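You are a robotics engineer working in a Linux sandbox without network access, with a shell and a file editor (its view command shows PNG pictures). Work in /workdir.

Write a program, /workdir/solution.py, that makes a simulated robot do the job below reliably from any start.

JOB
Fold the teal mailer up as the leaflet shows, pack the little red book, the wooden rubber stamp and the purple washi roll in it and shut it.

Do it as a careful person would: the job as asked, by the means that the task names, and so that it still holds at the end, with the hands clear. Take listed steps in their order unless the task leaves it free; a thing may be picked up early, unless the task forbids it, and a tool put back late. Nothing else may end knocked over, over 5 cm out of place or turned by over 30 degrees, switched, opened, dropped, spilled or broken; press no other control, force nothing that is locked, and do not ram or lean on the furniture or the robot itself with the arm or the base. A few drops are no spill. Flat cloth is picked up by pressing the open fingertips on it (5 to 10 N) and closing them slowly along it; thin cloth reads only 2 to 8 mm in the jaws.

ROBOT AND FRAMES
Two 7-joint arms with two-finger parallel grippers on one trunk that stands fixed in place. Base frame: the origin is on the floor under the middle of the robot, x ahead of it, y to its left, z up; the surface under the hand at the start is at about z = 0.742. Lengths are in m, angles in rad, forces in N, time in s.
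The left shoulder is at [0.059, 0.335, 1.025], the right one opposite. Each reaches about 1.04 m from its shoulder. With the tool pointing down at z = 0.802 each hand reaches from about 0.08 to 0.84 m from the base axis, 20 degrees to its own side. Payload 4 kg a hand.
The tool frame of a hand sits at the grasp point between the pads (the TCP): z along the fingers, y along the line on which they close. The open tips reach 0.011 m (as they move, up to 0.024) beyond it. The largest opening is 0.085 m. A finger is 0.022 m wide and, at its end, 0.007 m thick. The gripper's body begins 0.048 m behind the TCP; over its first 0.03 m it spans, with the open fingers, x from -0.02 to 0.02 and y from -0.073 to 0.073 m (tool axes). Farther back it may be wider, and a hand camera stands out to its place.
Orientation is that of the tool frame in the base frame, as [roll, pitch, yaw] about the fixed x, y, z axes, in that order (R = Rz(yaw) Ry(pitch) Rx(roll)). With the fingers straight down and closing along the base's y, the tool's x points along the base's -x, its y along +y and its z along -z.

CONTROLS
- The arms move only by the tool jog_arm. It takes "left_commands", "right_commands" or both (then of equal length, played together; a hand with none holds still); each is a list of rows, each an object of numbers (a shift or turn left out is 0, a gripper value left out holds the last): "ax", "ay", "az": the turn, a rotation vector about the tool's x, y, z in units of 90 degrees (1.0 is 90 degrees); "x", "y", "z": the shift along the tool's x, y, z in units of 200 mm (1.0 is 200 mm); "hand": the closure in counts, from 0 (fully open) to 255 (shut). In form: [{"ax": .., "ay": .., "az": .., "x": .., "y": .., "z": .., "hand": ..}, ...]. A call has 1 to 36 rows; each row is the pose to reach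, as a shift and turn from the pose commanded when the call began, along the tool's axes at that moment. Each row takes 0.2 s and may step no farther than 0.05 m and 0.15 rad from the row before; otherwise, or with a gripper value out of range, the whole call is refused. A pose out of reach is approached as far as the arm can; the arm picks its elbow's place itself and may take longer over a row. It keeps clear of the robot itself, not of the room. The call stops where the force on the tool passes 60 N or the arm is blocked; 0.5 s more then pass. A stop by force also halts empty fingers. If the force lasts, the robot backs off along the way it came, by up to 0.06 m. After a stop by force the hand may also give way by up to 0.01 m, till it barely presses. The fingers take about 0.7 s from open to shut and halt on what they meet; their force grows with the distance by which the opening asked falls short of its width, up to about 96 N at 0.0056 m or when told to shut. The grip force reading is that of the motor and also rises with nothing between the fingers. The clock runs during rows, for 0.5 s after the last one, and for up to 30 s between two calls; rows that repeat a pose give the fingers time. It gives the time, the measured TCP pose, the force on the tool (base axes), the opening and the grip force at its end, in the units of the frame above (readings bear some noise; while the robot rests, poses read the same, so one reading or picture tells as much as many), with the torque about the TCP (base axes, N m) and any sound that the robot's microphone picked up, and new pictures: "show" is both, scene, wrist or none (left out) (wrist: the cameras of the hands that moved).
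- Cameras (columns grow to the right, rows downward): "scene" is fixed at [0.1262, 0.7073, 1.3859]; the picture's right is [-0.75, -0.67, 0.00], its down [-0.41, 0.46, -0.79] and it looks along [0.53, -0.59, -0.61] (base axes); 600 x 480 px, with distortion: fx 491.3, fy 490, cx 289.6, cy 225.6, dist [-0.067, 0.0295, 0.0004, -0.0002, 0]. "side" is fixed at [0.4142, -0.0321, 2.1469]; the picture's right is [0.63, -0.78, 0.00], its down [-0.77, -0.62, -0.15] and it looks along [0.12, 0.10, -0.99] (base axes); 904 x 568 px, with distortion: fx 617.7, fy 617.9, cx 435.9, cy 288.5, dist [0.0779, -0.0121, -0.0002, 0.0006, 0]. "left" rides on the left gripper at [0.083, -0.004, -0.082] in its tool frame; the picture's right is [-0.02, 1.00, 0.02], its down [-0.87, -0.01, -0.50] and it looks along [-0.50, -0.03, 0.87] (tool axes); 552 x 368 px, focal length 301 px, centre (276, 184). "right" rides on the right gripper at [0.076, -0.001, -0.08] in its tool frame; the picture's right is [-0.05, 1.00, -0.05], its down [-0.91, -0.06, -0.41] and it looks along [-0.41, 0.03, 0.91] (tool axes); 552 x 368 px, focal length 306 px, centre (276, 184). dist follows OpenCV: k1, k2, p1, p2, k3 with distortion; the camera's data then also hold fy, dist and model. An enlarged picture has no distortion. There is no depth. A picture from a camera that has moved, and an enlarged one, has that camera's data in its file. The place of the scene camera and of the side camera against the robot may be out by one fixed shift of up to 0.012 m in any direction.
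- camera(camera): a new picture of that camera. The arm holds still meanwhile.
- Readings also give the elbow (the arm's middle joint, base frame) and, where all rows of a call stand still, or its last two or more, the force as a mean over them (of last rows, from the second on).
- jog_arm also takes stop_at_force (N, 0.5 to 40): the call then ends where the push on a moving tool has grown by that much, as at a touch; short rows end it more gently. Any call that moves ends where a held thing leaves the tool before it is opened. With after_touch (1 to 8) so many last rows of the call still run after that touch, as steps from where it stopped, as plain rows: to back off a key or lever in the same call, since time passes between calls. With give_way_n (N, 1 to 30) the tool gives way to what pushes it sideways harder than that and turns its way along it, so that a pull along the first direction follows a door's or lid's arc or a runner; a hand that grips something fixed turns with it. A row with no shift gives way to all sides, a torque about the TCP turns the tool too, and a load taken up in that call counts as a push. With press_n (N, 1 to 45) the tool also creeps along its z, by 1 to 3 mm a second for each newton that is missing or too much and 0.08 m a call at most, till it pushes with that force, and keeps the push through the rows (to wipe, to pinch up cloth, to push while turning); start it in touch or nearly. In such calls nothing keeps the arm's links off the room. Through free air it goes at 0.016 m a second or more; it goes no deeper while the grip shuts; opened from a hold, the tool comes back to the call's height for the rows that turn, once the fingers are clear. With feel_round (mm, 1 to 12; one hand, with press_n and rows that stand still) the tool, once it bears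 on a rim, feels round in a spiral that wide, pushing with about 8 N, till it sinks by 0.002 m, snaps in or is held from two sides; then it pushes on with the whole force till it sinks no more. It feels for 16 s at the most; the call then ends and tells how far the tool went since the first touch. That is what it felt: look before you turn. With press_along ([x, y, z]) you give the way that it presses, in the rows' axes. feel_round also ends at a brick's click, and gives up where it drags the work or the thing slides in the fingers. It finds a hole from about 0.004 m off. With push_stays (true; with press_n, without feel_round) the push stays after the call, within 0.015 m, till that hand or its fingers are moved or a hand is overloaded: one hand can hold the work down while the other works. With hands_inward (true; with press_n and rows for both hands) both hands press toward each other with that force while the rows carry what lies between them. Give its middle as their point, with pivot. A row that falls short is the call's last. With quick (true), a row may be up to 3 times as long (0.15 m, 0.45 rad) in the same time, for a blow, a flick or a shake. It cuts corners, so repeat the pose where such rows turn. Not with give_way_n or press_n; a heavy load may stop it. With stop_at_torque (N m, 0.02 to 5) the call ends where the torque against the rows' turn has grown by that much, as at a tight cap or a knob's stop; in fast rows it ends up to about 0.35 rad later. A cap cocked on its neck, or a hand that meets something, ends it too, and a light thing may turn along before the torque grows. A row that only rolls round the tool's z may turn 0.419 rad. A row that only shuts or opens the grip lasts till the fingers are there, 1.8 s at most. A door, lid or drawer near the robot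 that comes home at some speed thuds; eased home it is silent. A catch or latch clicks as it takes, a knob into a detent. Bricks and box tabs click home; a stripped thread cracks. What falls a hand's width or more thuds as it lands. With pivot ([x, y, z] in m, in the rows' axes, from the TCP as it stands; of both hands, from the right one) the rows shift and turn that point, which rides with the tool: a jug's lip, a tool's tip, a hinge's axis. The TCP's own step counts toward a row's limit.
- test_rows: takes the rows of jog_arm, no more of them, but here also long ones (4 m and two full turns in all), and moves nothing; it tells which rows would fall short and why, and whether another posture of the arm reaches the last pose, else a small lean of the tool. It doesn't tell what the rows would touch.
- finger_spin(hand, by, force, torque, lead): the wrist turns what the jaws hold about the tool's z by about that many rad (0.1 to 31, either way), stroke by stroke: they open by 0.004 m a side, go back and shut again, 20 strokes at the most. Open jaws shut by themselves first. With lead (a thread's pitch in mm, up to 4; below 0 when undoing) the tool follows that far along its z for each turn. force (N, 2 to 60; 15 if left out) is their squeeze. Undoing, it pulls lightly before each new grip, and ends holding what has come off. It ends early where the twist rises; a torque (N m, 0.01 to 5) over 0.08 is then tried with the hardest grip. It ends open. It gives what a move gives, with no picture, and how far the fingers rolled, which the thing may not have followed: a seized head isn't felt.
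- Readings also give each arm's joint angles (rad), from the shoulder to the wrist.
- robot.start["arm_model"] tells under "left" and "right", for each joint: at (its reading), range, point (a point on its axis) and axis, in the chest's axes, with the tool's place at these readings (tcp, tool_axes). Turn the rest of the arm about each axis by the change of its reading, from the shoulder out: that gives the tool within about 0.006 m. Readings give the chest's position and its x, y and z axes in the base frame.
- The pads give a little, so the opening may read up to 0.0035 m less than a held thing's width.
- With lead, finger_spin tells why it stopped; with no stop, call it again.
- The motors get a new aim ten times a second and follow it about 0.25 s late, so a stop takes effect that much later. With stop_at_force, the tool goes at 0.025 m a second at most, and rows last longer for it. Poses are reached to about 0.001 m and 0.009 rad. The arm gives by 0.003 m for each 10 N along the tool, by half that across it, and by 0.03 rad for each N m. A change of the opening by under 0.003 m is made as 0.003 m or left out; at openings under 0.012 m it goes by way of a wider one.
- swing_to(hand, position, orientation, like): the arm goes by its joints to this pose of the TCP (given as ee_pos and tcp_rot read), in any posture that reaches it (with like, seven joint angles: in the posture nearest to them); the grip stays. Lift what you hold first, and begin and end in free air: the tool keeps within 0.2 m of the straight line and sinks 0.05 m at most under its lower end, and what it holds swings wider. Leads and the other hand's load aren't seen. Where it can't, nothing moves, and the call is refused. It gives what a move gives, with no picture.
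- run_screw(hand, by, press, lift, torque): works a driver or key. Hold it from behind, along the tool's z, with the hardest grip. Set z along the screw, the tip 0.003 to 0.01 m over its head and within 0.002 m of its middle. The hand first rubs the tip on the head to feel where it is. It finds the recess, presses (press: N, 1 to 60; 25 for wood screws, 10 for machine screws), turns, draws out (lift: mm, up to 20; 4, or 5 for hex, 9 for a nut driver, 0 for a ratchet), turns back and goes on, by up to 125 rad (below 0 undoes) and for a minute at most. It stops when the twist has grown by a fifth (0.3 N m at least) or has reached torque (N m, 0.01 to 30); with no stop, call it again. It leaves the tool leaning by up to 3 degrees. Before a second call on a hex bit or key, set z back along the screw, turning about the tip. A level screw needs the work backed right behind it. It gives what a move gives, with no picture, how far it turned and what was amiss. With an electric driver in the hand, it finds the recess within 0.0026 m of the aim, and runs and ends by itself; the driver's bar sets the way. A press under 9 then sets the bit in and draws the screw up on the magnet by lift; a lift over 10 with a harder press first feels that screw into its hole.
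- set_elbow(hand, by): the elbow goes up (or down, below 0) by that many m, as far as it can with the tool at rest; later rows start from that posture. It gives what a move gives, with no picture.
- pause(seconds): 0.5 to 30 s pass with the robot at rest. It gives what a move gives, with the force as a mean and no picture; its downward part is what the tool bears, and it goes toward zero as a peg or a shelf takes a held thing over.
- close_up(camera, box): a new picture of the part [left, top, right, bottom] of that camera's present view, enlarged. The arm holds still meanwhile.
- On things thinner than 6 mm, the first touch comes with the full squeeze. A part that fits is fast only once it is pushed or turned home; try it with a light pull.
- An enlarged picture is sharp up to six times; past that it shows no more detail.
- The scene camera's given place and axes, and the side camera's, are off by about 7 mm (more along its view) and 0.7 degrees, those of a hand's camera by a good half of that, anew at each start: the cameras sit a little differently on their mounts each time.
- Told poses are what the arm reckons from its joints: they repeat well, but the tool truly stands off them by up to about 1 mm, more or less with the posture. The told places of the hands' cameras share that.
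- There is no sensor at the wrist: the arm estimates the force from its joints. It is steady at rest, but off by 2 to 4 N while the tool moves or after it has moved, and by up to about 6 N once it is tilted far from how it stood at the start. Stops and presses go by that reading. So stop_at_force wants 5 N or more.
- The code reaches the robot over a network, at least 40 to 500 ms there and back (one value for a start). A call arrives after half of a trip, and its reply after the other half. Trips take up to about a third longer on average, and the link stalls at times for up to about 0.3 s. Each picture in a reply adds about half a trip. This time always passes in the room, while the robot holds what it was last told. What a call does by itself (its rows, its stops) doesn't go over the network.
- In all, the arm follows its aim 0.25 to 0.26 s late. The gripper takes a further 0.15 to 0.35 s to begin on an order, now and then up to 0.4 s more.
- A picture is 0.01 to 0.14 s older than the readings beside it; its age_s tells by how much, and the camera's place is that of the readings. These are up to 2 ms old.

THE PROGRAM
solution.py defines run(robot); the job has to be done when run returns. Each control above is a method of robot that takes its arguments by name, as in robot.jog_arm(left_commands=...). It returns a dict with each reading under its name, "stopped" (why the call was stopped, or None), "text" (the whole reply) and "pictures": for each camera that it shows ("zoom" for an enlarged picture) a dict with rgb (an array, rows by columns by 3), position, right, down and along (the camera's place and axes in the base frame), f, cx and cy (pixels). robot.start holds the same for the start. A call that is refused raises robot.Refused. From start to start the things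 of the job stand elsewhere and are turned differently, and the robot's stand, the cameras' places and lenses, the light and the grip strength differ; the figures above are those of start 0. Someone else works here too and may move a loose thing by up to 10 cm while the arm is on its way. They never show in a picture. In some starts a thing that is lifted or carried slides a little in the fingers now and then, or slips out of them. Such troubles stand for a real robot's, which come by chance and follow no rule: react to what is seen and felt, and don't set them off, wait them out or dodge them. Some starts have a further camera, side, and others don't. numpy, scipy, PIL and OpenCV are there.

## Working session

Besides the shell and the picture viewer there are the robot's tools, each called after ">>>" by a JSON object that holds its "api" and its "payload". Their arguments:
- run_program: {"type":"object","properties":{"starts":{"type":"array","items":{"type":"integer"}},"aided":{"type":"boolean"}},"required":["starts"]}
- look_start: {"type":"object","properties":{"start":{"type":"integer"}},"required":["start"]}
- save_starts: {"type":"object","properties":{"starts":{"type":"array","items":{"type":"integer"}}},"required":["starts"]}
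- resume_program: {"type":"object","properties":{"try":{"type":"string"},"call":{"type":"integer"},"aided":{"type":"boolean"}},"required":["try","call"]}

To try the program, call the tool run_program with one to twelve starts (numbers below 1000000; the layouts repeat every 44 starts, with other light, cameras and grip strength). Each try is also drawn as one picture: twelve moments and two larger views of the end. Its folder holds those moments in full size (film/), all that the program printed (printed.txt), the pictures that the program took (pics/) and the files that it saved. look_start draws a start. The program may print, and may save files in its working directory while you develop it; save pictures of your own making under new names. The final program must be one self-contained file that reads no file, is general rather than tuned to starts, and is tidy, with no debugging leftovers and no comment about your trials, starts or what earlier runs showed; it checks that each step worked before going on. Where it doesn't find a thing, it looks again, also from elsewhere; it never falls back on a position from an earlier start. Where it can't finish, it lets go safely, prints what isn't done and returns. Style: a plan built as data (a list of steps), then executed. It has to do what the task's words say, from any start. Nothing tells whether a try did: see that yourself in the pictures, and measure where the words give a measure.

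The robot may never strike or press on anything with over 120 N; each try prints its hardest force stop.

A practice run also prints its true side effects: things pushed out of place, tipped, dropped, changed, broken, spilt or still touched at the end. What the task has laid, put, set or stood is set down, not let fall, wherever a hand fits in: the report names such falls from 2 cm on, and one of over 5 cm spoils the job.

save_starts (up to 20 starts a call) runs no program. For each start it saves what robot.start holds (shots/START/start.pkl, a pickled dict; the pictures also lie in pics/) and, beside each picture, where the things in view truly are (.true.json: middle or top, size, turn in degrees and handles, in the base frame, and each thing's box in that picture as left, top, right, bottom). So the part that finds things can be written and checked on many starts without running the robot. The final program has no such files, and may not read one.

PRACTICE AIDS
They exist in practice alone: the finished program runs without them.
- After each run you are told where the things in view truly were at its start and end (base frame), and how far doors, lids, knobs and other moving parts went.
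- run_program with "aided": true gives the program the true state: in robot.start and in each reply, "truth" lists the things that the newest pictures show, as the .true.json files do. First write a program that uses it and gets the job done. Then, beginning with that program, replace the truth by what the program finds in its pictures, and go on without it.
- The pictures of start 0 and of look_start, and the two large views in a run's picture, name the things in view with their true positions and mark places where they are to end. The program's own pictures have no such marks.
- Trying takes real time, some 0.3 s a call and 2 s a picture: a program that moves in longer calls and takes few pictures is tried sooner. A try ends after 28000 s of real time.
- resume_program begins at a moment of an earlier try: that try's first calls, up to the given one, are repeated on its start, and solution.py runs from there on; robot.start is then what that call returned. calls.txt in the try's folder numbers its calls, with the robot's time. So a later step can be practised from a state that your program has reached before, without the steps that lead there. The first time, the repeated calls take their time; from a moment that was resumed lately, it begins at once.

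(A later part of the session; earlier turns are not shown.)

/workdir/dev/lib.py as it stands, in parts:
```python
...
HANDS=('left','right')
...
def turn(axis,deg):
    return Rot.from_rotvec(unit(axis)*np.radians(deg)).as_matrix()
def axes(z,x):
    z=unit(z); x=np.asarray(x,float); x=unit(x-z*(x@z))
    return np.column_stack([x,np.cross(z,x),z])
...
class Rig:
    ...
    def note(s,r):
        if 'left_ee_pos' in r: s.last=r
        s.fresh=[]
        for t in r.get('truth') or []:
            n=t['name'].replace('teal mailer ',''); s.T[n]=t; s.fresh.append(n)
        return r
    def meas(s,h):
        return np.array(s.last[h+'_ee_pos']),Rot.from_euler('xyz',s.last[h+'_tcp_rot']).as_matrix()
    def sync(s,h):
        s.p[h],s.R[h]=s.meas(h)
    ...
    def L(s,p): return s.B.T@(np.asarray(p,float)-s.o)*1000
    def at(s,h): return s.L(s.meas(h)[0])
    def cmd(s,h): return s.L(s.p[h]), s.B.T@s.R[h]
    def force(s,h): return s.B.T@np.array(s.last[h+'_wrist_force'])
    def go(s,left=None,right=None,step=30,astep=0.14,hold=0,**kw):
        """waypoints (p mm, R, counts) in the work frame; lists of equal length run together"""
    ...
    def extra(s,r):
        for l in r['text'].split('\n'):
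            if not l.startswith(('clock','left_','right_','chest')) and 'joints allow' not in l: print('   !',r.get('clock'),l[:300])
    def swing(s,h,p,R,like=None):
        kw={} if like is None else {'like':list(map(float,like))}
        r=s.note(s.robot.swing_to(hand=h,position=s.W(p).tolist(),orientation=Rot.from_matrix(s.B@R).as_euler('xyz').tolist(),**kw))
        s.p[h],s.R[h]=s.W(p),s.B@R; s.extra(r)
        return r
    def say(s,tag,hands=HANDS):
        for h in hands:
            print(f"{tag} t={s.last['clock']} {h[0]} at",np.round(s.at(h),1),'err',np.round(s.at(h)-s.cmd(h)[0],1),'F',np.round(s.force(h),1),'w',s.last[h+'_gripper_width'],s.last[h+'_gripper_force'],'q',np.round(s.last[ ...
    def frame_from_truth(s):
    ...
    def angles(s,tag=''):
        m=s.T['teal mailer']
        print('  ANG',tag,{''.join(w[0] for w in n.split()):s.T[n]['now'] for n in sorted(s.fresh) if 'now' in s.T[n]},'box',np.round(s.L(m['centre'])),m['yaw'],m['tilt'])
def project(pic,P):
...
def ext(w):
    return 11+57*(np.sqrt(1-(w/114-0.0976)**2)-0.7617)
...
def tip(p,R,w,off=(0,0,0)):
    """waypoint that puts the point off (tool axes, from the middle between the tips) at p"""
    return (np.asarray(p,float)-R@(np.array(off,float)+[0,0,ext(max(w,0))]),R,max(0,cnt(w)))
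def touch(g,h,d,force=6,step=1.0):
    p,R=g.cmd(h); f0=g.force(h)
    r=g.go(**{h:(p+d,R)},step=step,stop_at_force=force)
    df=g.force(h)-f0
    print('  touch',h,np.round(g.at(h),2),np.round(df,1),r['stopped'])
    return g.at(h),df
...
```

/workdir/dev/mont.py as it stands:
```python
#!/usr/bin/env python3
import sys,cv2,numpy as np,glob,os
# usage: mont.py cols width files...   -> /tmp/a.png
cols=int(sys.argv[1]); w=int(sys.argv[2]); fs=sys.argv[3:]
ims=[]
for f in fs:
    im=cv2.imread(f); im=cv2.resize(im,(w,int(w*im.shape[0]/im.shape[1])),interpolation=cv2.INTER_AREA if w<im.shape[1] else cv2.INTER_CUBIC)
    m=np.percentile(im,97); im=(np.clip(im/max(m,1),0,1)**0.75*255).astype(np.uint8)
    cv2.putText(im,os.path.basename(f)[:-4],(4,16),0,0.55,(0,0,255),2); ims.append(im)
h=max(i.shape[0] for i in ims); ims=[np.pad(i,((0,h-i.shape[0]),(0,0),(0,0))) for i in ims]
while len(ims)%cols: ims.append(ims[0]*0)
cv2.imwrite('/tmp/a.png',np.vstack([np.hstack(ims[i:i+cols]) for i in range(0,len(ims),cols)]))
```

View /tmp/a.png

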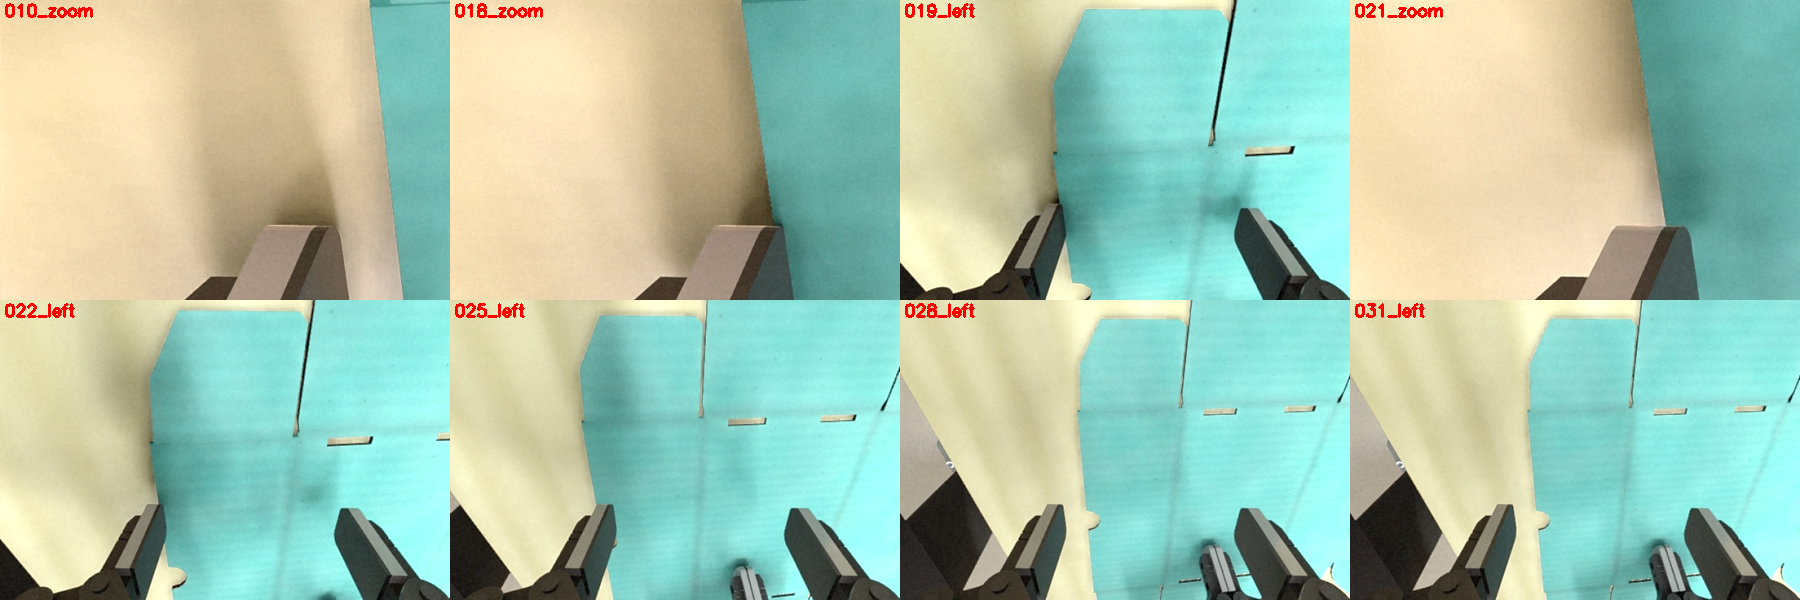

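```bash
cd /workdir; python3 - <<'E'
s=open('/workdir/dev/lib.py').read()
s=s.replace("and 'joints allow' not in l:","and 'joints allow' not in l and 'as much as was asked' not in l:")
s=s.replace("np.round(df,1),r['stopped'])","np.round(df,1),bool(r['stopped']))")
s=s.replace("if 'now' in s.T[n]}","if abs(s.T[n].get('now',0))>0.25}")
s=s.replace(",'q',np.round(s.last[h+'_joint angles'],2))",",*(('q',np.round(s.last[h+'_joint angles'],2)) if q else ()))").replace("def say(s,tag,hands=HANDS)","def say(s,tag,hands=HANDS,q=False)")
open('/workdir/dev/lib.py','w').write(s)
E
cat > dev/e2.py <<'E'
def run(robot):
    g=Rig(robot); g.o=np.array([0.4965,0.2245,0.7432]); g.B=turn(Z,-5.17)
    RL=axes(-Z,Y); RR=turn(X,15)@axes(-Z,-Y)
    g.swing('left',[-140,60,150],RL,like=[-0.2,0.5,-0.7,1.9,0.3,1,-2.3])
    g.swing('right',[20,-70,150],RR,like=[-0.5,0.6,-0.7,1.5,0.5,1.2,-2.3])
    g.go(left=tip([-145,50,20],RL,0),right=tip([-20,-10,10],RR,0),hold=2)
    pr,df=touch(g,'right',-20*Z,step=2)
    g.go(right=(pr-7*Z,RR))
    def see(tag):
        g.note(robot.camera(camera='left')); g.angles(tag); return g.T['front wall']['now']
    for tilt in (0,4):
        RL=turn(Y,tilt)@axes(-Z,Y); off=RL.T@(turn(Y,tilt)@X*7)
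        g.go(left=[tip([-136,50,10],RL,0,off),tip([-136,50,4],RL,0,off)])
        pl,dl=touch(g,'left',-10*Z,step=2)
        zt=(pl+RL@(off+[0,0,ext(0)]))[2]; print('edge z',zt)
        for u in (-133,-131,-130,-129,-128,-127,-126):
            g.go(left=tip([u,50,zt-0.3],RL,0,off),hold=2); g.say(f'u {u}',['left'])
            if abs(g.force('left')[0])>7: break
        r=-59-u
        see('contact')
        def arc(a,r): return [-59-r*np.cos(np.radians(a)),50,zt+r*np.sin(np.radians(a))]
        g.go(left=[tip(arc(a,r-a/10),RL,0,off) for a in range(1,11,1)]); g.say('10',['left'])
        if see('10')>5: break
    g.go(left=[tip(arc(a,r-1-a/40),RL,0,off) for a in range(12,41,2)]); g.say('40',['left'])
    see('40')
    g.go(left=tip(arc(40,r+30),RL,0,off),step=5)
    see('released')
    robot.pause(seconds=10)
    see('later')
E
dev/b dev/e2.py
```

```text
(no output)
```

>>> {"api": "run_program", "payload": {"starts": [16], "aided": true}}

```text
start 16: the program ran to its end; ended at 90 s after 35 calls; force stops 0; side effects: mailer is still touched; picture: runs/006_start16/film.png
truly, at the start (base frame, m): teal mailer middle [0.496, 0.224, 0.745], turned -95.0 degrees; little red book middle [0.649, -0.167, 0.757], turned -172.0 degrees; teal mailer inside top [0.5, 0.224, 0.746], turned -95.0 degrees; wooden rubber stamp middle [0.567, -0.193, 0.758], turned 50.0 degrees; purple washi roll middle [0.487, -0.179, 0.758], turned -75.0 degrees; order board middle [0.565, -0.174, 0.75], turned -80.0 degrees; teal mailer front wall middle [0.402, 0.233, 0.745], turned to 0.0 degrees (shut 90.0, open 0.0); teal mailer back wall middle [0.592, 0.216, 0.745], turned to -0.0 degrees (shut 90.0, open 0.0); teal mailer left outer wall middle [0.509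, 0.359, 0.745], turned to -0.0 degrees (shut 90.0, open 0.0); teal mailer left front ear middle [0.414, 0.354, 0.745], turned to -0.0 degrees (shut 90.0, open 0.0); teal mailer right outer wall middle [0.484, 0.09, 0.745], turned to -0.0 degrees (shut 90.0, open 0.0); teal mailer left back ear middle [0.601, 0.337, 0.745], turned to 0.0 degrees (shut 90.0, open 0.0); teal mailer right front ear middle [0.392, 0.112, 0.745], turned to -0.0 degrees (shut 90.0, open 0.0); teal mailer right back ear middle [0.579, 0.095, 0.745], turned to 0.0 degrees (shut 90.0, open 0.0); teal mailer left wall top middle [0.512, 0.399, 0.745], turned to 0.0 degrees (shut 90.0, open 0.0); folded red t-shirt middle [0.673, -0.367, 0.773]
truly, at the end (base frame, m): teal mailer middle [0.501, 0.224, 0.745], turned -96.0 degrees; little red book middle [0.649, -0.167, 0.757], turned -172.0 degrees; teal mailer inside top [0.505, 0.224, 0.746], turned -96.0 degrees; wooden rubber stamp middle [0.567, -0.193, 0.758], turned 50.0 degrees; purple washi roll middle [0.487, -0.179, 0.758], turned -75.0 degrees; teal mailer front wall middle [0.407, 0.234, 0.745], turned to 0.2 degrees (shut 90.0, open 0.0); teal mailer left front ear middle [0.42, 0.354, 0.745], turned to 0.0 degrees (shut 90.0, open 0.0); teal mailer back wall middle [0.597, 0.214, 0.745], turned to -0.0 degrees (shut 90.0, open 0.0); teal mailer right outer wall middle [0.488, 0.09, 0.745], turned to -0.0 degrees (shut 90.0, open 0.0); teal mailer right front ear middle [0.396, 0.113, 0.745], turned to 0.0 degrees (shut 90.0, open 0.0); teal mailer left outer wall middle [0.515, 0.358, 0.745], turned to -0.0 degrees (shut 90.0, open 0.0); teal mailer right back ear middle [0.583, 0.094, 0.745], turned to 0.0 degrees (shut 90.0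, open 0.0); teal mailer right wall top middle [0.484, 0.05, 0.745], turned to -0.0 degrees (shut 90.0, open 0.0); teal mailer left back ear middle [0.607, 0.335, 0.745], turned to 0.0 degrees (shut 90.0, open 0.0); teal mailer left wall top middle [0.519, 0.398, 0.745], turned to -0.0 degrees (shut 90.0, open 0.0); teal mailer right inner wall middle [0.48, 0.011, 0.745], turned to 0.0 degrees (shut 90.0, open 0.0)
truly, parts that move: teal mailer front wall turns from 90 (shut) to 0 (open) degrees: 0 at the start, 0 to 0.2 on the way, 0.2 at the end; teal mailer back wall turns from 90 (shut) to 0 (open) degrees: -0 at the start, -0 to -0 on the way, -0 at the end; teal mailer left outer wall turns from 90 (shut) to 0 (open) degrees: -0 at the start, -0 to -0 on the way, -0 at the end; teal mailer left front ear turns from 90 (shut) to 0 (open) degrees: -0 at the start, -0 to -0 on the way, 0 at the end; teal mailer right outer wall turns from 90 (shut) to 0 (open) degrees: -0 at the start, -0 to -0 on the way, -0 at the end; teal mailer left back ear turns from 90 (shut) to 0 (open) degrees: 0 at the start, 0 to 0 on the way, 0 at the end; teal mailer right front ear turns from 90 (shut) to 0 (open) degrees: -0 at the start, -0 to -0 on the way, 0 at the end; teal mailer right back ear turns from 90 (shut) to 0 (open) degrees: 0 at the start, 0 to 0 on the way, 0 at the end
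  touch right [-19.91 -16.36  29.  ] [-0.6  0.3  1.5] True
  touch left [-143.65   49.56   24.1 ] [ 0.1 -0.6  0.1] True
edge z -0.21096621899327772
u -133 t=39.9 l at [-140.3   50.3   24.1] err [-0.3  0.3  0.3] F [ 0.2 -0.3  0.4] w 0.0 48.0
u -131 t=41.3 l at [-138.5   50.3   23.9] err [-0.5  0.3  0.1] F [-1.8 -0.5  2.9] w 0.0 48.4
u -130 t=42.8 l at [-137.5   50.2   24. ] err [-0.5  0.2  0.2] F [-0.1 -0.2  0. ] w 0.0 48.0
u -129 t=44.3 l at [-136.    50.1   24.1] err [0.  0.1 0.3] F [-0.8  0.   0.2] w 0.0 48.1
u -128 t=45.9 l at [-135.3   50.3   24. ] err [-0.3  0.3  0.2] F [-2.1  0.2  3. ] w 0.0 48.0
u -127 t=47.5 l at [-133.8   49.8   24.1] err [ 0.2 -0.2  0.3] F [-0.2 -0.2  0.4] w 0.0 48.1
u -126 t=49.0 l at [-133.3   50.2   24. ] err [-0.3  0.2  0.2] F [-1.   0.2  0.5] w 0.0 48.2
  ANG contact {} box [ 5. -0.  2.] -96.0 0
10 t=52.5 l at [-130.7   50.3   35.8] err [0.3 0.3 0.2] F [ 0.  -0.5 -0.6] w 0.0 48.2
  ANG 10 {} box [ 5. -0.  2.] -96.0 0
  touch left [-141.2    50.18   24.1 ] [-0.4  0.1  0.5] True
edge z -0.6400412433575795
u -133 t=57.7 l at [-138.3   49.9   24.2] err [ 0.  -0.1  0.4] F [ 0.7 -0.2  0.7] w 0.0 48.4
u -131 t=59.2 l at [-136.6   50.    24.3] err [-0.3 -0.   0.5] F [-1.9  0.1  3.1] w 0.0 48.2
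u -130 t=60.7 l at [-135.3   49.8   24.3] err [-0.1 -0.2  0.5] F [-0.4 -0.   0.2] w 0.0 48.3
u -129 t=62.2 l at [-133.8   49.8   24.3] err [ 0.5 -0.2  0.5] F [-1.1 -0.1  0.1] w 0.0 48.0
u -128 t=63.7 l at [-133.1   50.4   24.3] err [0.2 0.4 0.5] F [-1.3 -0.  -0.2] w 0.0 48.0
u -127 t=65.2 l at [-132.4   49.9   24.3] err [-0.1 -0.1  0.5] F [-1.1  0.   0.2] w 0.0 48.0
u -126 t=66.7 l at [-131.3   49.7   24.1] err [-0.  -0.3  0.3] F [-1.1  0.1 -0.1] w 0.0 47.7
  ANG contact {} box [ 5. -0.  2.] -96.0 0
10 t=70.3 l at [-129.4   50.4   35.8] err [-0.1  0.4  0.2] F [ 0.2 -0.1 -0.5] w 0.0 48.2
  ANG 10 {} box [ 5. -0.  2.] -96.0 0
40 t=74.9 l at [-113.9   50.4   66.4] err [0.2 0.4 0.5] F [ 0.6  0.1 -1. ] w 0.0 48.1
  ANG 40 {} box [ 5. -0.  2.] -96.0 0
  ANG released {} box [ 5. -0.  2.] -96.0 0
  ANG later {} box [ 5. -0.  2.] -96.0 0
```

```bash
cd /workdir; d=$(ls -d runs/*|tail -1); cat $d/calls.txt | tr '\n' ';'; dev/mont.py 4 450 $(ls $d/pics/*.png | grep -v 000_)
```

```text
1 13.8 s swing_to;2 29.7 s swing_to;3 32.0 s jog_arm;4 34.0 s jog_arm;5 35.1 s jog_arm;6 36.4 s jog_arm;7 38.3 s jog_arm;8 39.9 s jog_arm;9 41.3 s jog_arm;10 42.8 s jog_arm;11 44.3 s jog_arm;12 45.9 s jog_arm;13 47.5 s jog_arm;14 49.0 s jog_arm;15 49.4 s camera;16 52.5 s jog_arm;17 52.9 s camera;18 54.3 s jog_arm;19 56.2 s jog_arm;20 57.7 s jog_arm;21 59.2 s jog_arm;22 60.7 s jog_arm;23 62.2 s jog_arm;24 63.7 s jog_arm;25 65.2 s jog_arm;26 66.7 s jog_arm;27 67.1 s camera;28 70.3 s jog_arm;29 70.7 s camera;30 74.9 s jog_arm;31 75.3 s camera;32 77.8 s jog_arm;33 78.2 s camera;34 89.2 s pause;35 89.6 s camera;
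```

View /tmp/a.png

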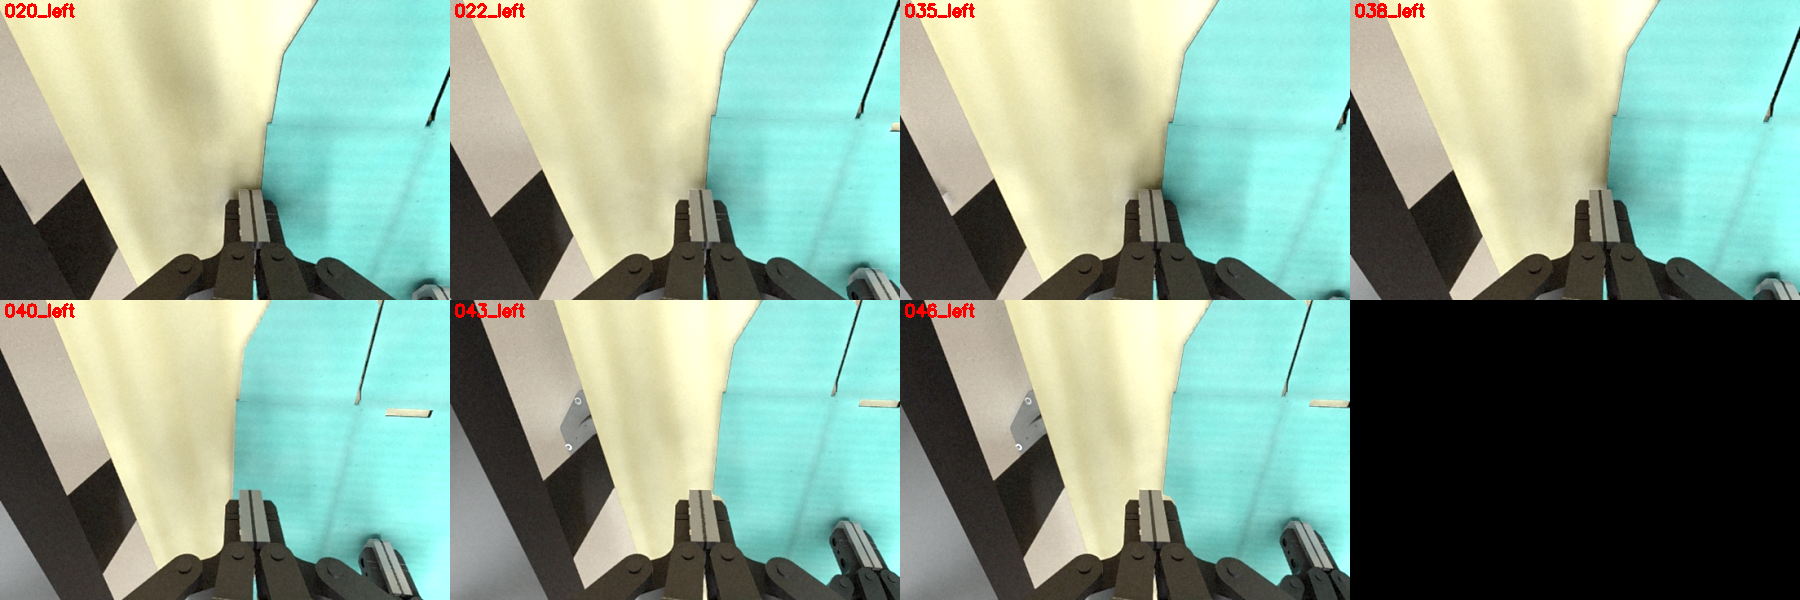

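```bash
cd /workdir; cat > dev/e2.py <<'E'
def run(robot):
    g=Rig(robot); g.o=np.array([0.4965,0.2245,0.7432]); g.B=turn(Z,-5.17)
    RL=axes(-Z,Y); RR=turn(X,15)@axes(-Z,-Y)
    g.go(right=tip([20,30,6],RR,0))
    g.go(right=(None,None),hold=4,press_n=15,push_stays=True); g.sync('right'); g.say('held')
    def see(tag):
        g.note(robot.camera(camera='left')); g.angles(tag); return g.T['front wall']['now']
    for tilt in (0,4):
        RL=turn(Y,tilt)@axes(-Z,Y); off=RL.T@(turn(Y,tilt)@X*7)
        g.go(left=[tip([-136,40,10],RL,0,off),tip([-136,40,4],RL,0,off)])
        pl,dl=touch(g,'left',-10*Z,step=2)
        zt=(pl+RL@(off+[0,0,ext(0)]))[2]; print('edge z',zt)
        for u in (-131,-130,-129,-128):
            g.go(left=tip([u,40,zt-0.3],RL,0,off),hold=1); g.say(f'u {u}')
            if abs(g.force('left')[0])>7: break
        r=-59-u
        def arc(a,r): return [-59-r*np.cos(np.radians(a)),40,zt+r*np.sin(np.radians(a))]
        g.go(left=[tip(arc(a,r-a/10),RL,0,off) for a in range(2,11,2)]); g.say('10',['left'])
        if see('10')>5: break
    g.go(left=[tip(arc(a,r-1-a/40),RL,0,off) for a in range(12,41,4)]); g.say('40',['left'])
    see('40')
    g.go(left=tip(arc(40,r+30),RL,0,off),step=10)
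    see('released')
    robot.pause(seconds=3)
    see('later')
E
dev/b dev/e2.py
```

```text
(no output)
```

>>> {"api": "resume_program", "payload": {"try": "006_start16", "call": 3, "aided": true}}

```text
start 16: the program ran to its end; ended at 67 s after 24 calls; force stops 0; side effects: mailer is still touched; picture: runs/007_start16/film.png
truly, at the start (base frame, m): teal mailer middle [0.496, 0.224, 0.745], turned -95.0 degrees; little red book middle [0.649, -0.167, 0.757], turned -172.0 degrees; teal mailer inside top [0.5, 0.224, 0.746], turned -95.0 degrees; wooden rubber stamp middle [0.567, -0.193, 0.758], turned 50.0 degrees; purple washi roll middle [0.487, -0.179, 0.758], turned -75.0 degrees; order board middle [0.565, -0.174, 0.75], turned -80.0 degrees; teal mailer front wall middle [0.402, 0.233, 0.745], turned to 0.0 degrees (shut 90.0, open 0.0); teal mailer back wall middle [0.592, 0.216, 0.745], turned to -0.0 degrees (shut 90.0, open 0.0); teal mailer left outer wall middle [0.509, 0.359, 0.745], turned to -0.0 degrees (shut 90.0, open 0.0); teal mailer left front ear middle [0.414, 0.354, 0.745], turned to -0.0 degrees (shut 90.0, open 0.0); teal mailer right outer wall middle [0.484, 0.09, 0.745], turned to -0.0 degrees (shut 90.0, open 0.0); teal mailer left back ear middle [0.601, 0.337, 0.745], turned to 0.0 degrees (shut 90.0, open 0.0); teal mailer right front ear middle [0.392, 0.112, 0.745], turned to -0.0 degrees (shut 90.0, open 0.0); teal mailer right back ear middle [0.579, 0.095, 0.745], turned to 0.0 degrees (shut 90.0, open 0.0); teal mailer left wall top middle [0.512, 0.399, 0.745], turned to 0.0 degrees (shut 90.0, open 0.0); folded red t-shirt middle [0.673, -0.367, 0.773]
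truly, at the end (base frame, m): teal mailer middle [0.499, 0.229, 0.745], turned -95.0 degrees; little red book middle [0.649, -0.167, 0.757], turned -172.0 degrees; teal mailer inside top [0.503, 0.228, 0.746], turned -95.0 degrees; wooden rubber stamp middle [0.567, -0.193, 0.758], turned 50.0 degrees; purple washi roll middle [0.487, -0.179, 0.758], turned -75.0 degrees; teal mailer back wall middle [0.595, 0.22, 0.745], turned to 0.0 degrees (shut 90.0, open 0.0); teal mailer front wall middle [0.405, 0.238, 0.745], turned to 0.6 degrees (shut 90.0, open 0.0); teal mailer left outer wall middle [0.512, 0.363, 0.745], turned to 0.0 degrees (shut 90.0, open 0.0); teal mailer left back ear middle [0.605, 0.341, 0.745], turned to 0.0 degrees (shut 90.0, open 0.0); teal mailer left front ear middle [0.417, 0.358, 0.745], turned to 0.0 degrees (shut 90.0, open 0.0); teal mailer left wall top middle [0.516, 0.403, 0.745], turned to -0.0 degrees (shut 90.0, open 0.0); teal mailer right outer wall middle [0.487, 0.094, 0.745], turned to 0.0 degrees (shut 90.0, open 0.0); teal mailer right back ear middle [0.582, 0.099, 0.745], turned to 0.0 degrees (shut 90.0, open 0.0); teal mailer lid middle [0.688, 0.211, 0.745], turned to -0.0 degrees (shut 90.0, open 0.0); teal mailer right front ear middle [0.394, 0.117, 0.745], turned to 0.0 degrees (shut 90.0, open 0.0); teal mailer left inner wall middle [0.52, 0.442, 0.745], turned to -0.0 degrees (shut 90.0, open 0.0)
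truly, parts that move: teal mailer front wall turns from 90 (shut) to 0 (open) degrees: 0 at the start, 0 to 0.6 on the way, 0.6 at the end; teal mailer back wall turns from 90 (shut) to 0 (open) degrees: -0 at the start, -0 to -0 on the way, 0 at the end; teal mailer left outer wall turns from 90 (shut) to 0 (open) degrees: -0 at the start, -0 to -0 on the way, 0 at the end; teal mailer left front ear turns from 90 (shut) to 0 (open) degrees: -0 at the start, -0 to -0 on the way, 0 at the end; teal mailer right outer wall turns from 90 (shut) to 0 (open) degrees: -0 at the start, -0 to -0 on the way, 0 at the end; teal mailer left back ear turns from 90 (shut) to 0 (open) degrees: 0 at the start, 0 to 0 on the way, 0 at the end; teal mailer right front ear turns from 90 (shut) to 0 (open) degrees: -0 at the start, -0 to -0 on the way, 0 at the end; teal mailer right back ear turns from 90 (shut) to 0 (open) degrees: 0 at the start, 0 to 0 on the way, 0 at the end
held t=35.3 l at [-145.8   49.5   44.5] err [ 0.  -0.2  0.4] F [-1.  -0.5  0.3] w 0.0 48.1
held t=35.3 r at [21.8 27.9 28.8] err [0. 0. 0.] F [-2.3 -5.5 14.6] w 0.0 83.1
  touch left [-142.74   39.5    24.  ] [ 0.3 -0.3  0. ] True
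edge z -0.31096621899326493
u -131 t=39.8 l at [-137.4   40.8   24. ] err [0.6 0.8 0.3] F [-0.3  0.4  1.9] w 0.0 48.0
u -131 t=39.8 r at [21.9 28.1 28.8] err [0.1 0.2 0. ] F [-2.  -5.6 14.5] w 0.0 83.0
u -130 t=41.1 l at [-137.5   40.6   24. ] err [-0.5  0.6  0.3] F [-2.1  0.5  3.3] w 0.0 48.0
u -130 t=41.1 r at [21.9 28.1 28.8] err [0.1 0.2 0. ] F [-1.8 -5.6 14.4] w 0.0 82.8
u -129 t=42.4 l at [-137.5   40.6   24. ] err [-1.5  0.6  0.3] F [-2.1  0.4  3.4] w 0.0 48.0
u -129 t=42.4 r at [21.9 28.1 28.8] err [0.1 0.2 0. ] F [-1.8 -5.4 14.5] w 0.0 82.4
u -128 t=43.7 l at [-136.1   40.6   24.1] err [-1.1  0.6  0.4] F [-2.8  0.6  3.7] w 0.0 48.5
u -128 t=43.7 r at [21.9 28.1 28.8] err [0.1 0.2 0. ] F [-1.7 -5.4 14.4] w 0.0 82.6
10 t=45.6 l at [-131.7   40.9   35.6] err [ 1.2  0.9 -0.2] F [ 0.2 -0.1 -0.4] w 0.0 47.6
  ANG 10 {'fw': 0.4} box [2. 5. 2.] -95.0 0
  touch left [-140.49   40.2    24.3 ] [ 0.5  0.1 -0.6] True
edge z -0.440041243357598
u -131 t=50.7 l at [-137.3   40.7   24.2] err [-1.   0.7  0.2] F [0.1 1.3 3.9] w 0.0 48.3
u -131 t=50.7 r at [22.3 28.9 28.7] err [ 0.5  1.  -0.1] F [-1.1 -3.8 13.6] w 0.0 82.0
u -130 t=52.0 l at [-137.    40.6   24.2] err [-1.7  0.6  0.2] F [-1.3  1.3  4.2] w 0.0 48.5
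u -130 t=52.0 r at [22.3 28.9 28.7] err [ 0.5  1.  -0.1] F [-1.  -3.8 13.6] w 0.0 82.8
u -129 t=53.3 l at [-134.1   40.1   24.3] err [0.2 0.1 0.3] F [-0.5  1.2  4. ] w 0.0 48.1
u -129 t=53.3 r at [22.3 28.9 28.7] err [ 0.5  1.  -0.1] F [-1.  -3.7 13.4] w 0.0 82.6
u -128 t=54.6 l at [-134.1   40.1   24.3] err [-0.8  0.1  0.3] F [-0.5  1.   3.8] w 0.0 48.1
u -128 t=54.6 r at [22.3 28.9 28.7] err [ 0.5  1.  -0.1] F [-0.9 -3.9 13.5] w 0.0 83.0
10 t=56.5 l at [-131.9   40.6   36.4] err [-0.6  0.6  0.3] F [0.5 0.8 0. ] w 0.0 48.1
  ANG 10 {'fw': 0.6} box [2. 5. 2.] -95.0 0
40 t=59.6 l at [-115.3   40.4   67.9] err [0.3 0.4 0.5] F [-0.   0.1 -0.2] w 0.0 47.8
  ANG 40 {'fw': 0.6} box [2. 5. 2.] -95.0 0
  ANG released {'fw': 0.6} box [2. 5. 2.] -95.0 0
  ANG later {'fw': 0.6} box [2. 5. 2.] -95.0 0
```

```bash
cd /workdir; sed -i 's/g.go(right=tip(\[20,30,6\],RR,0))/g.go(right=[tip([20,30,15],RR,0),tip([20,30,8],RR,0)])/; s/for u in (-131,-130,-129,-128):/see("held")\n        for u in (-131,-129,-127,-125,-123,-121):/; s/g.say(f.u {u}.)$/g.say(f"u {u}",["left"]); print(g.force("right"))/' dev/e2.py; dev/b dev/e2.py
```

```text
(no output)
```

>>> {"api": "resume_program", "payload": {"try": "006_start16", "call": 3, "aided": true}}

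```text
start 16: the program ran to its end; ended at 59 s after 18 calls; force stops 0; side effects: mailer is still touched; picture: runs/008_start16/film.png
truly, at the start (base frame, m): teal mailer middle [0.496, 0.224, 0.745], turned -95.0 degrees; little red book middle [0.649, -0.167, 0.757], turned -172.0 degrees; teal mailer inside top [0.5, 0.224, 0.746], turned -95.0 degrees; wooden rubber stamp middle [0.567, -0.193, 0.758], turned 50.0 degrees; purple washi roll middle [0.487, -0.179, 0.758], turned -75.0 degrees; order board middle [0.565, -0.174, 0.75], turned -80.0 degrees; teal mailer front wall middle [0.402, 0.233, 0.745], turned to 0.0 degrees (shut 90.0, open 0.0); teal mailer back wall middle [0.592, 0.216, 0.745], turned to -0.0 degrees (shut 90.0, open 0.0); teal mailer left outer wall middle [0.509, 0.359, 0.745], turned to -0.0 degrees (shut 90.0, open 0.0); teal mailer left front ear middle [0.414, 0.354, 0.745], turned to -0.0 degrees (shut 90.0, open 0.0); teal mailer right outer wall middle [0.484, 0.09, 0.745], turned to -0.0 degrees (shut 90.0, open 0.0); teal mailer left back ear middle [0.601, 0.337, 0.745], turned to 0.0 degrees (shut 90.0, open 0.0); teal mailer right front ear middle [0.392, 0.112, 0.745], turned to -0.0 degrees (shut 90.0, open 0.0); teal mailer right back ear middle [0.579, 0.095, 0.745], turned to 0.0 degrees (shut 90.0, open 0.0); teal mailer left wall top middle [0.512, 0.399, 0.745], turned to 0.0 degrees (shut 90.0, open 0.0); folded red t-shirt middle [0.673, -0.367, 0.773]
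truly, at the end (base frame, m): teal mailer middle [0.503, 0.229, 0.745], turned -95.0 degrees; little red book middle [0.649, -0.167, 0.757], turned -172.0 degrees; teal mailer inside top [0.507, 0.229, 0.746], turned -95.0 degrees; wooden rubber stamp middle [0.567, -0.193, 0.758], turned 50.0 degrees; purple washi roll middle [0.487, -0.179, 0.758], turned -75.0 degrees; teal mailer back wall middle [0.598, 0.22, 0.745], turned to 0.0 degrees (shut 90.0, open 0.0); teal mailer front wall middle [0.408, 0.238, 0.745], turned to 0.0 degrees (shut 90.0, open 0.0); teal mailer left outer wall middle [0.515, 0.364, 0.745], turned to -0.0 degrees (shut 90.0, open 0.0); teal mailer left back ear middle [0.608, 0.341, 0.745], turned to 0.0 degrees (shut 90.0, open 0.0); teal mailer left front ear middle [0.42, 0.359, 0.745], turned to -0.0 degrees (shut 90.0, open 0.0); teal mailer left wall top middle [0.519, 0.403, 0.745], turned to 0.0 degrees (shut 90.0, open 0.0); teal mailer right outer wall middle [0.49, 0.095, 0.745], turned to -0.0 degrees (shut 90.0, open 0.0); teal mailer right back ear middle [0.585, 0.1, 0.745], turned to 0.0 degrees (shut 90.0, open 0.0); teal mailer lid middle [0.691, 0.211, 0.745], turned to 0.0 degrees (shut 90.0, open 0.0); teal mailer right front ear middle [0.397, 0.117, 0.745], turned to 0.0 degrees (shut 90.0, open 0.0); teal mailer left inner wall middle [0.523, 0.442, 0.745], turned to 0.0 degrees (shut 90.0, open 0.0)
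truly, parts that move: teal mailer front wall turns from 90 (shut) to 0 (open) degrees: 0 at the start, 0 to 7.5 on the way, 0 at the end; teal mailer back wall turns from 90 (shut) to 0 (open) degrees: -0 at the start, -0 to -0 on the way, 0 at the end; teal mailer left outer wall turns from 90 (shut) to 0 (open) degrees: -0 at the start, -0 to -0 on the way, -0 at the end; teal mailer left front ear turns from 90 (shut) to 0 (open) degrees: -0 at the start, -0 to -0 on the way, -0 at the end; teal mailer right outer wall turns from 90 (shut) to 0 (open) degrees: -0 at the start, -0 to -0 on the way, -0 at the end; teal mailer left back ear turns from 90 (shut) to 0 (open) degrees: 0 at the start, 0 to 0 on the way, 0 at the end; teal mailer right front ear turns from 90 (shut) to 0 (open) degrees: -0 at the start, -0 to -0 on the way, 0 at the end; teal mailer right back ear turns from 90 (shut) to 0 (open) degrees: 0 at the start, 0 to 0 on the way, 0 at the end
held t=35.4 l at [-145.8   49.5   44.5] err [ 0.  -0.2  0.4] F [-1.  -0.5  0.2] w 0.0 47.7
held t=35.4 r at [21.9 28.7 28.9] err [0. 0. 0.] F [-2.3 -5.8 13.9] w 0.0 82.1
  touch left [-142.58   39.91   24.  ] [ 0.8 -0.8 -0.6] True
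edge z -0.31096621899326493
  ANG held {} box [1. 4. 2.] -95.0 0
u -131 t=40.5 l at [-138.1   40.3   24.1] err [-0.1  0.3  0.4] F [ 0.1 -0.5 -0.1] w 0.0 47.8
[-2.1118 -5.5127 13.8   ]
u -129 t=41.8 l at [-136.4   40.    24.1] err [-0.4 -0.   0.4] F [-2.1 -0.5  2.8] w 0.0 47.9
[-1.9307 -5.2955 13.6   ]
u -127 t=43.2 l at [-136.    40.2   24.1] err [-2.   0.2  0.4] F [-4.6 -0.4  3.8] w 0.0 47.9
[-1.4597 -4.9517 13.4   ]
u -125 t=44.7 l at [-135.1   40.2   24. ] err [-3.1  0.2  0.3] F [-5.8 -0.4  4.6] w 0.0 47.8
[-1.0794 -4.7165 14.1   ]
u -123 t=46.0 l at [-133.9   40.4   24. ] err [-3.9  0.4  0.3] F [-7.4 -0.1  4.6] w 0.0 48.0
[-0.4904 -3.4583 13.1   ]
10 t=47.9 l at [-131.6   40.6   33.6] err [-3.6  0.6 -1.3] F [-5.4  1.2 -1.2] w 0.0 48.0
  ANG 10 {'fw': 7.5} box [5. 5. 2.] -95.0 0
40 t=51.0 l at [-113.3   40.3   63.3] err [ 0.2  0.3 -0.6] F [-0.5 -0.2  1. ] w 0.0 47.9
  ANG 40 {} box [6. 5. 2.] -95.0 0
  ANG released {} box [6. 5. 2.] -95.0 0
  ANG later {} box [6. 5. 2.] -95.0 0
```

```bash
cd /workdir; cat > dev/e2.py <<'E'
def run(robot):
    g=Rig(robot); g.o=np.array([0.4965,0.2245,0.7432]); g.B=turn(Z,-5.17)
    RL=axes(-Z,Y); RR=turn(X,15)@axes(-Z,-Y)
    g.go(right=[tip([30,30,15],RR,0),tip([30,30,8],RR,0)])
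    g.go(right=(None,None),hold=4,press_n=25,push_stays=True); g.sync('right'); g.say('held',['right'])
    off=RL.T@(X*7)
    def see(tag):
        g.note(robot.camera(camera='left')); t=g.T['front wall']; h=g.L(t['pivot'])
        p,R=g.meas('left'); e=g.L(p+R@(off+[0,0,24])/1000)
        a=np.radians(t['now']); d=e-[h[0],0,1.5]
        print(tag,g.last['clock'],'ang',t['now'],'hinge',np.round(h,1),'edge along %.1f normal %.1f'%(-d[0]*np.cos(a)+d[2]*np.sin(a),d[0]*np.sin(a)+d[2]*np.cos(a)),'F',np.round(g.force('left'),1),'err',np.round(g.at('left')-g.cmd('left')[0],1)); return t['now'],h[0]
    g.go(left=[tip([-138,40,10],RL,0,off),tip([-138,40,0],RL,0,off)],hold=2)
    g.go(left=tip([-123,40,-0.6],RL,0,off),step=5,hold=1)
    a,h=see('pushed')
    r=h+123
    def arc(a,r): return [h-r*np.cos(np.radians(a)),40,-0.6+r*np.sin(np.radians(a))]
    for A in (5,10,10,10,15,20,25,30,40,50,60):
        g.go(left=tip(arc(A,r),RL,0,off),step=3)
        a,_=see(str(A))
        if a<A-10: return
    g.go(left=tip(arc(50,r+30),RL,0,off),step=10)
    see('released')
    robot.pause(seconds=3)
    see('later')
E
dev/b dev/e2.py
```

```text
(no output)
```

>>> {"api": "resume_program", "payload": {"try": "006_start16", "call": 3, "aided": true}}

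```text
start 16: the program ran to its end; ended at 50 s after 15 calls; force stops 0; side effects: mailer is still touched; picture: runs/009_start16/film.png
truly, at the start (base frame, m): teal mailer middle [0.496, 0.224, 0.745], turned -95.0 degrees; little red book middle [0.649, -0.167, 0.757], turned -172.0 degrees; teal mailer inside top [0.5, 0.224, 0.746], turned -95.0 degrees; wooden rubber stamp middle [0.567, -0.193, 0.758], turned 50.0 degrees; purple washi roll middle [0.487, -0.179, 0.758], turned -75.0 degrees; order board middle [0.565, -0.174, 0.75], turned -80.0 degrees; teal mailer front wall middle [0.402, 0.233, 0.745], turned to 0.0 degrees (shut 90.0, open 0.0); teal mailer back wall middle [0.592, 0.216, 0.745], turned to -0.0 degrees (shut 90.0, open 0.0); teal mailer left outer wall middle [0.509, 0.359, 0.745], turned to -0.0 degrees (shut 90.0, open 0.0); teal mailer left front ear middle [0.414, 0.354, 0.745], turned to -0.0 degrees (shut 90.0, open 0.0); teal mailer right outer wall middle [0.484, 0.09, 0.745], turned to -0.0 degrees (shut 90.0, open 0.0); teal mailer left back ear middle [0.601, 0.337, 0.745], turned to 0.0 degrees (shut 90.0, open 0.0); teal mailer right front ear middle [0.392, 0.112, 0.745], turned to -0.0 degrees (shut 90.0, open 0.0); teal mailer right back ear middle [0.579, 0.095, 0.745], turned to 0.0 degrees (shut 90.0, open 0.0); teal mailer left wall top middle [0.512, 0.399, 0.745], turned to 0.0 degrees (shut 90.0, open 0.0); folded red t-shirt middle [0.673, -0.367, 0.773]
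truly, at the end (base frame, m): teal mailer middle [0.502, 0.232, 0.745], turned -95.0 degrees; little red book middle [0.649, -0.167, 0.757], turned -172.0 degrees; teal mailer inside top [0.506, 0.232, 0.746], turned -95.0 degrees; wooden rubber stamp middle [0.567, -0.193, 0.758], turned 50.0 degrees; purple washi roll middle [0.487, -0.179, 0.758], turned -75.0 degrees; teal mailer front wall middle [0.408, 0.241, 0.745], turned to -0.0 degrees (shut 90.0, open 0.0); teal mailer back wall middle [0.598, 0.223, 0.745], turned to 0.0 degrees (shut 90.0, open 0.0); teal mailer left front ear middle [0.42, 0.362, 0.745], turned to 0.0 degrees (shut 90.0, open 0.0); teal mailer left outer wall middle [0.515, 0.367, 0.745], turned to 0.0 degrees (shut 90.0, open 0.0); teal mailer left back ear middle [0.607, 0.344, 0.745], turned to 0.0 degrees (shut 90.0, open 0.0); teal mailer left wall top middle [0.519, 0.406, 0.745], turned to -0.0 degrees (shut 90.0, open 0.0); teal mailer right back ear middle [0.585, 0.103, 0.745], turned to 0.0 degrees (shut 90.0, open 0.0); teal mailer right front ear middle [0.397, 0.12, 0.745], turned to 0.0 degrees (shut 90.0, open 0.0); teal mailer lid middle [0.691, 0.215, 0.745], turned to -0.0 degrees (shut 90.0, open 0.0); teal mailer right outer wall middle [0.49, 0.098, 0.745], turned to 0.0 degrees (shut 90.0, open 0.0); teal mailer left lid wing middle [0.701, 0.329, 0.745], turned to 0.0 degrees (shut 90.0, open 0.0)
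truly, parts that move: teal mailer front wall turns from 90 (shut) to 0 (open) degrees: 0 at the start, 0 to 7.7 on the way, -0 at the end; teal mailer back wall turns from 90 (shut) to 0 (open) degrees: -0 at the start, -0 to -0 on the way, 0 at the end; teal mailer left outer wall turns from 90 (shut) to 0 (open) degrees: -0 at the start, -0 to -0 on the way, 0 at the end; teal mailer left front ear turns from 90 (shut) to 0 (open) degrees: -0 at the start, -0 to -0 on the way, 0 at the end; teal mailer right outer wall turns from 90 (shut) to 0 (open) degrees: -0 at the start, -0 to -0 on the way, 0 at the end; teal mailer left back ear turns from 90 (shut) to 0 (open) degrees: 0 at the start, 0 to 0 on the way, 0 at the end; teal mailer right front ear turns from 90 (shut) to 0 (open) degrees: -0 at the start, -0 to -0 on the way, 0 at the end; teal mailer right back ear turns from 90 (shut) to 0 (open) degrees: 0 at the start, 0 to 0 on the way, 0 at the end
held t=35.7 r at [33.  30.9 28.7] err [0. 0. 0.] F [-1.8 -7.5 22.5] w 0.0 83.1
pushed 40.2 ang -0.0 hinge [-54.4   7.6   1.8] edge along 71.6 normal -1.5 F [-6.6  0.6  1.7] err [-3.   1.4  0.3]
5 42.1 ang 3.6 hinge [-54.5   8.6   1.8] edge along 70.9 normal -1.4 F [-5.2  2.4 -1.7] err [-2.4  1.6 -1.1]
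10 44.1 ang 7.6 hinge [-53.5   8.7   1.8] edge along 71.5 normal -1.4 F [-5.2  1.5 -2.7] err [-2.5  1.4 -2. ]
10 45.9 ang 7.7 hinge [-53.5   8.7   1.8] edge along 71.6 normal -1.4 F [-5.1  1.6 -2.6] err [-2.5  1.4 -1.9]
10 47.6 ang 7.7 hinge [-53.5   8.7   1.8] edge along 71.5 normal -1.4 F [-5.2  1.6 -2.7] err [-2.4  1.4 -1.9]
15 49.7 ang -0.0 hinge [-53.5   8.7   1.8] edge along 65.7 normal 16.1 F [-0.   0.1  0.1] err [1.4 0.6 0.1]
```

```bash
cd /workdir; cat > dev/e2.py <<'E'
def run(robot):
    g=Rig(robot); g.o=np.array([0.4965,0.2245,0.7432]); g.B=turn(Z,-5.17)
    RL=axes(-Z,Y); RR=turn(Y,20)@turn(X,10)@axes(-Z,-Y)
    g.go(right=[tip([5,30,15],RR,0),tip([5,30,9],RR,0)])
    g.go(right=(None,None),hold=4,press_n=28,push_stays=True,press_along=(RR.T@-Z).tolist()); g.sync('right'); g.say('held',['right'])
    off=RL.T@(X*7)
    def see(tag):
        g.note(robot.camera(camera='left')); t=g.T['front wall']; h=g.L(t['pivot'])
        p,R=g.meas('left'); e=g.L(p+R@(off+[0,0,24])/1000)
        a=np.radians(t['now']); d=e-[h[0],0,1.5]; F=g.force('left')
        print(tag,g.last['clock'],'ang',t['now'],'hinge',np.round(h,1),'edge along %.1f normal %.1f'%(-d[0]*np.cos(a)+d[2]*np.sin(a),d[0]*np.sin(a)+d[2]*np.cos(a)),'Fr %.1f Ft %.1f'%(-F[0]*np.cos(a)+F[2]*np.sin(a),F[0]*np.sin(a)+F[2]*np.cos(a))); return t['now'],h[0]
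    g.go(left=[tip([-142,30,10],RL,0,off),tip([-142,30,0],RL,0,off)],hold=2)
    a,h=see('held')
    u=h-73+15
    g.go(left=tip([u,30,-0.6],RL,0,off),step=5,hold=1)
    a,h=see('pushed')
    r=h-u
    def arc(a,r): return [h-r*np.cos(np.radians(a)),30,-0.6+r*np.sin(np.radians(a))]
    for A in (8,14,20,26,34,44,56):
        g.go(left=tip(arc(A,r),RL,0,off),step=3)
        a,_=see(str(A))
        if a<A-12: break
    g.go(left=tip(arc(45,r+40),RL,0,off),step=10)
    see('released')
    robot.pause(seconds=3)
    see('later')
E
dev/b dev/e2.py
```

```text
(no output)
```

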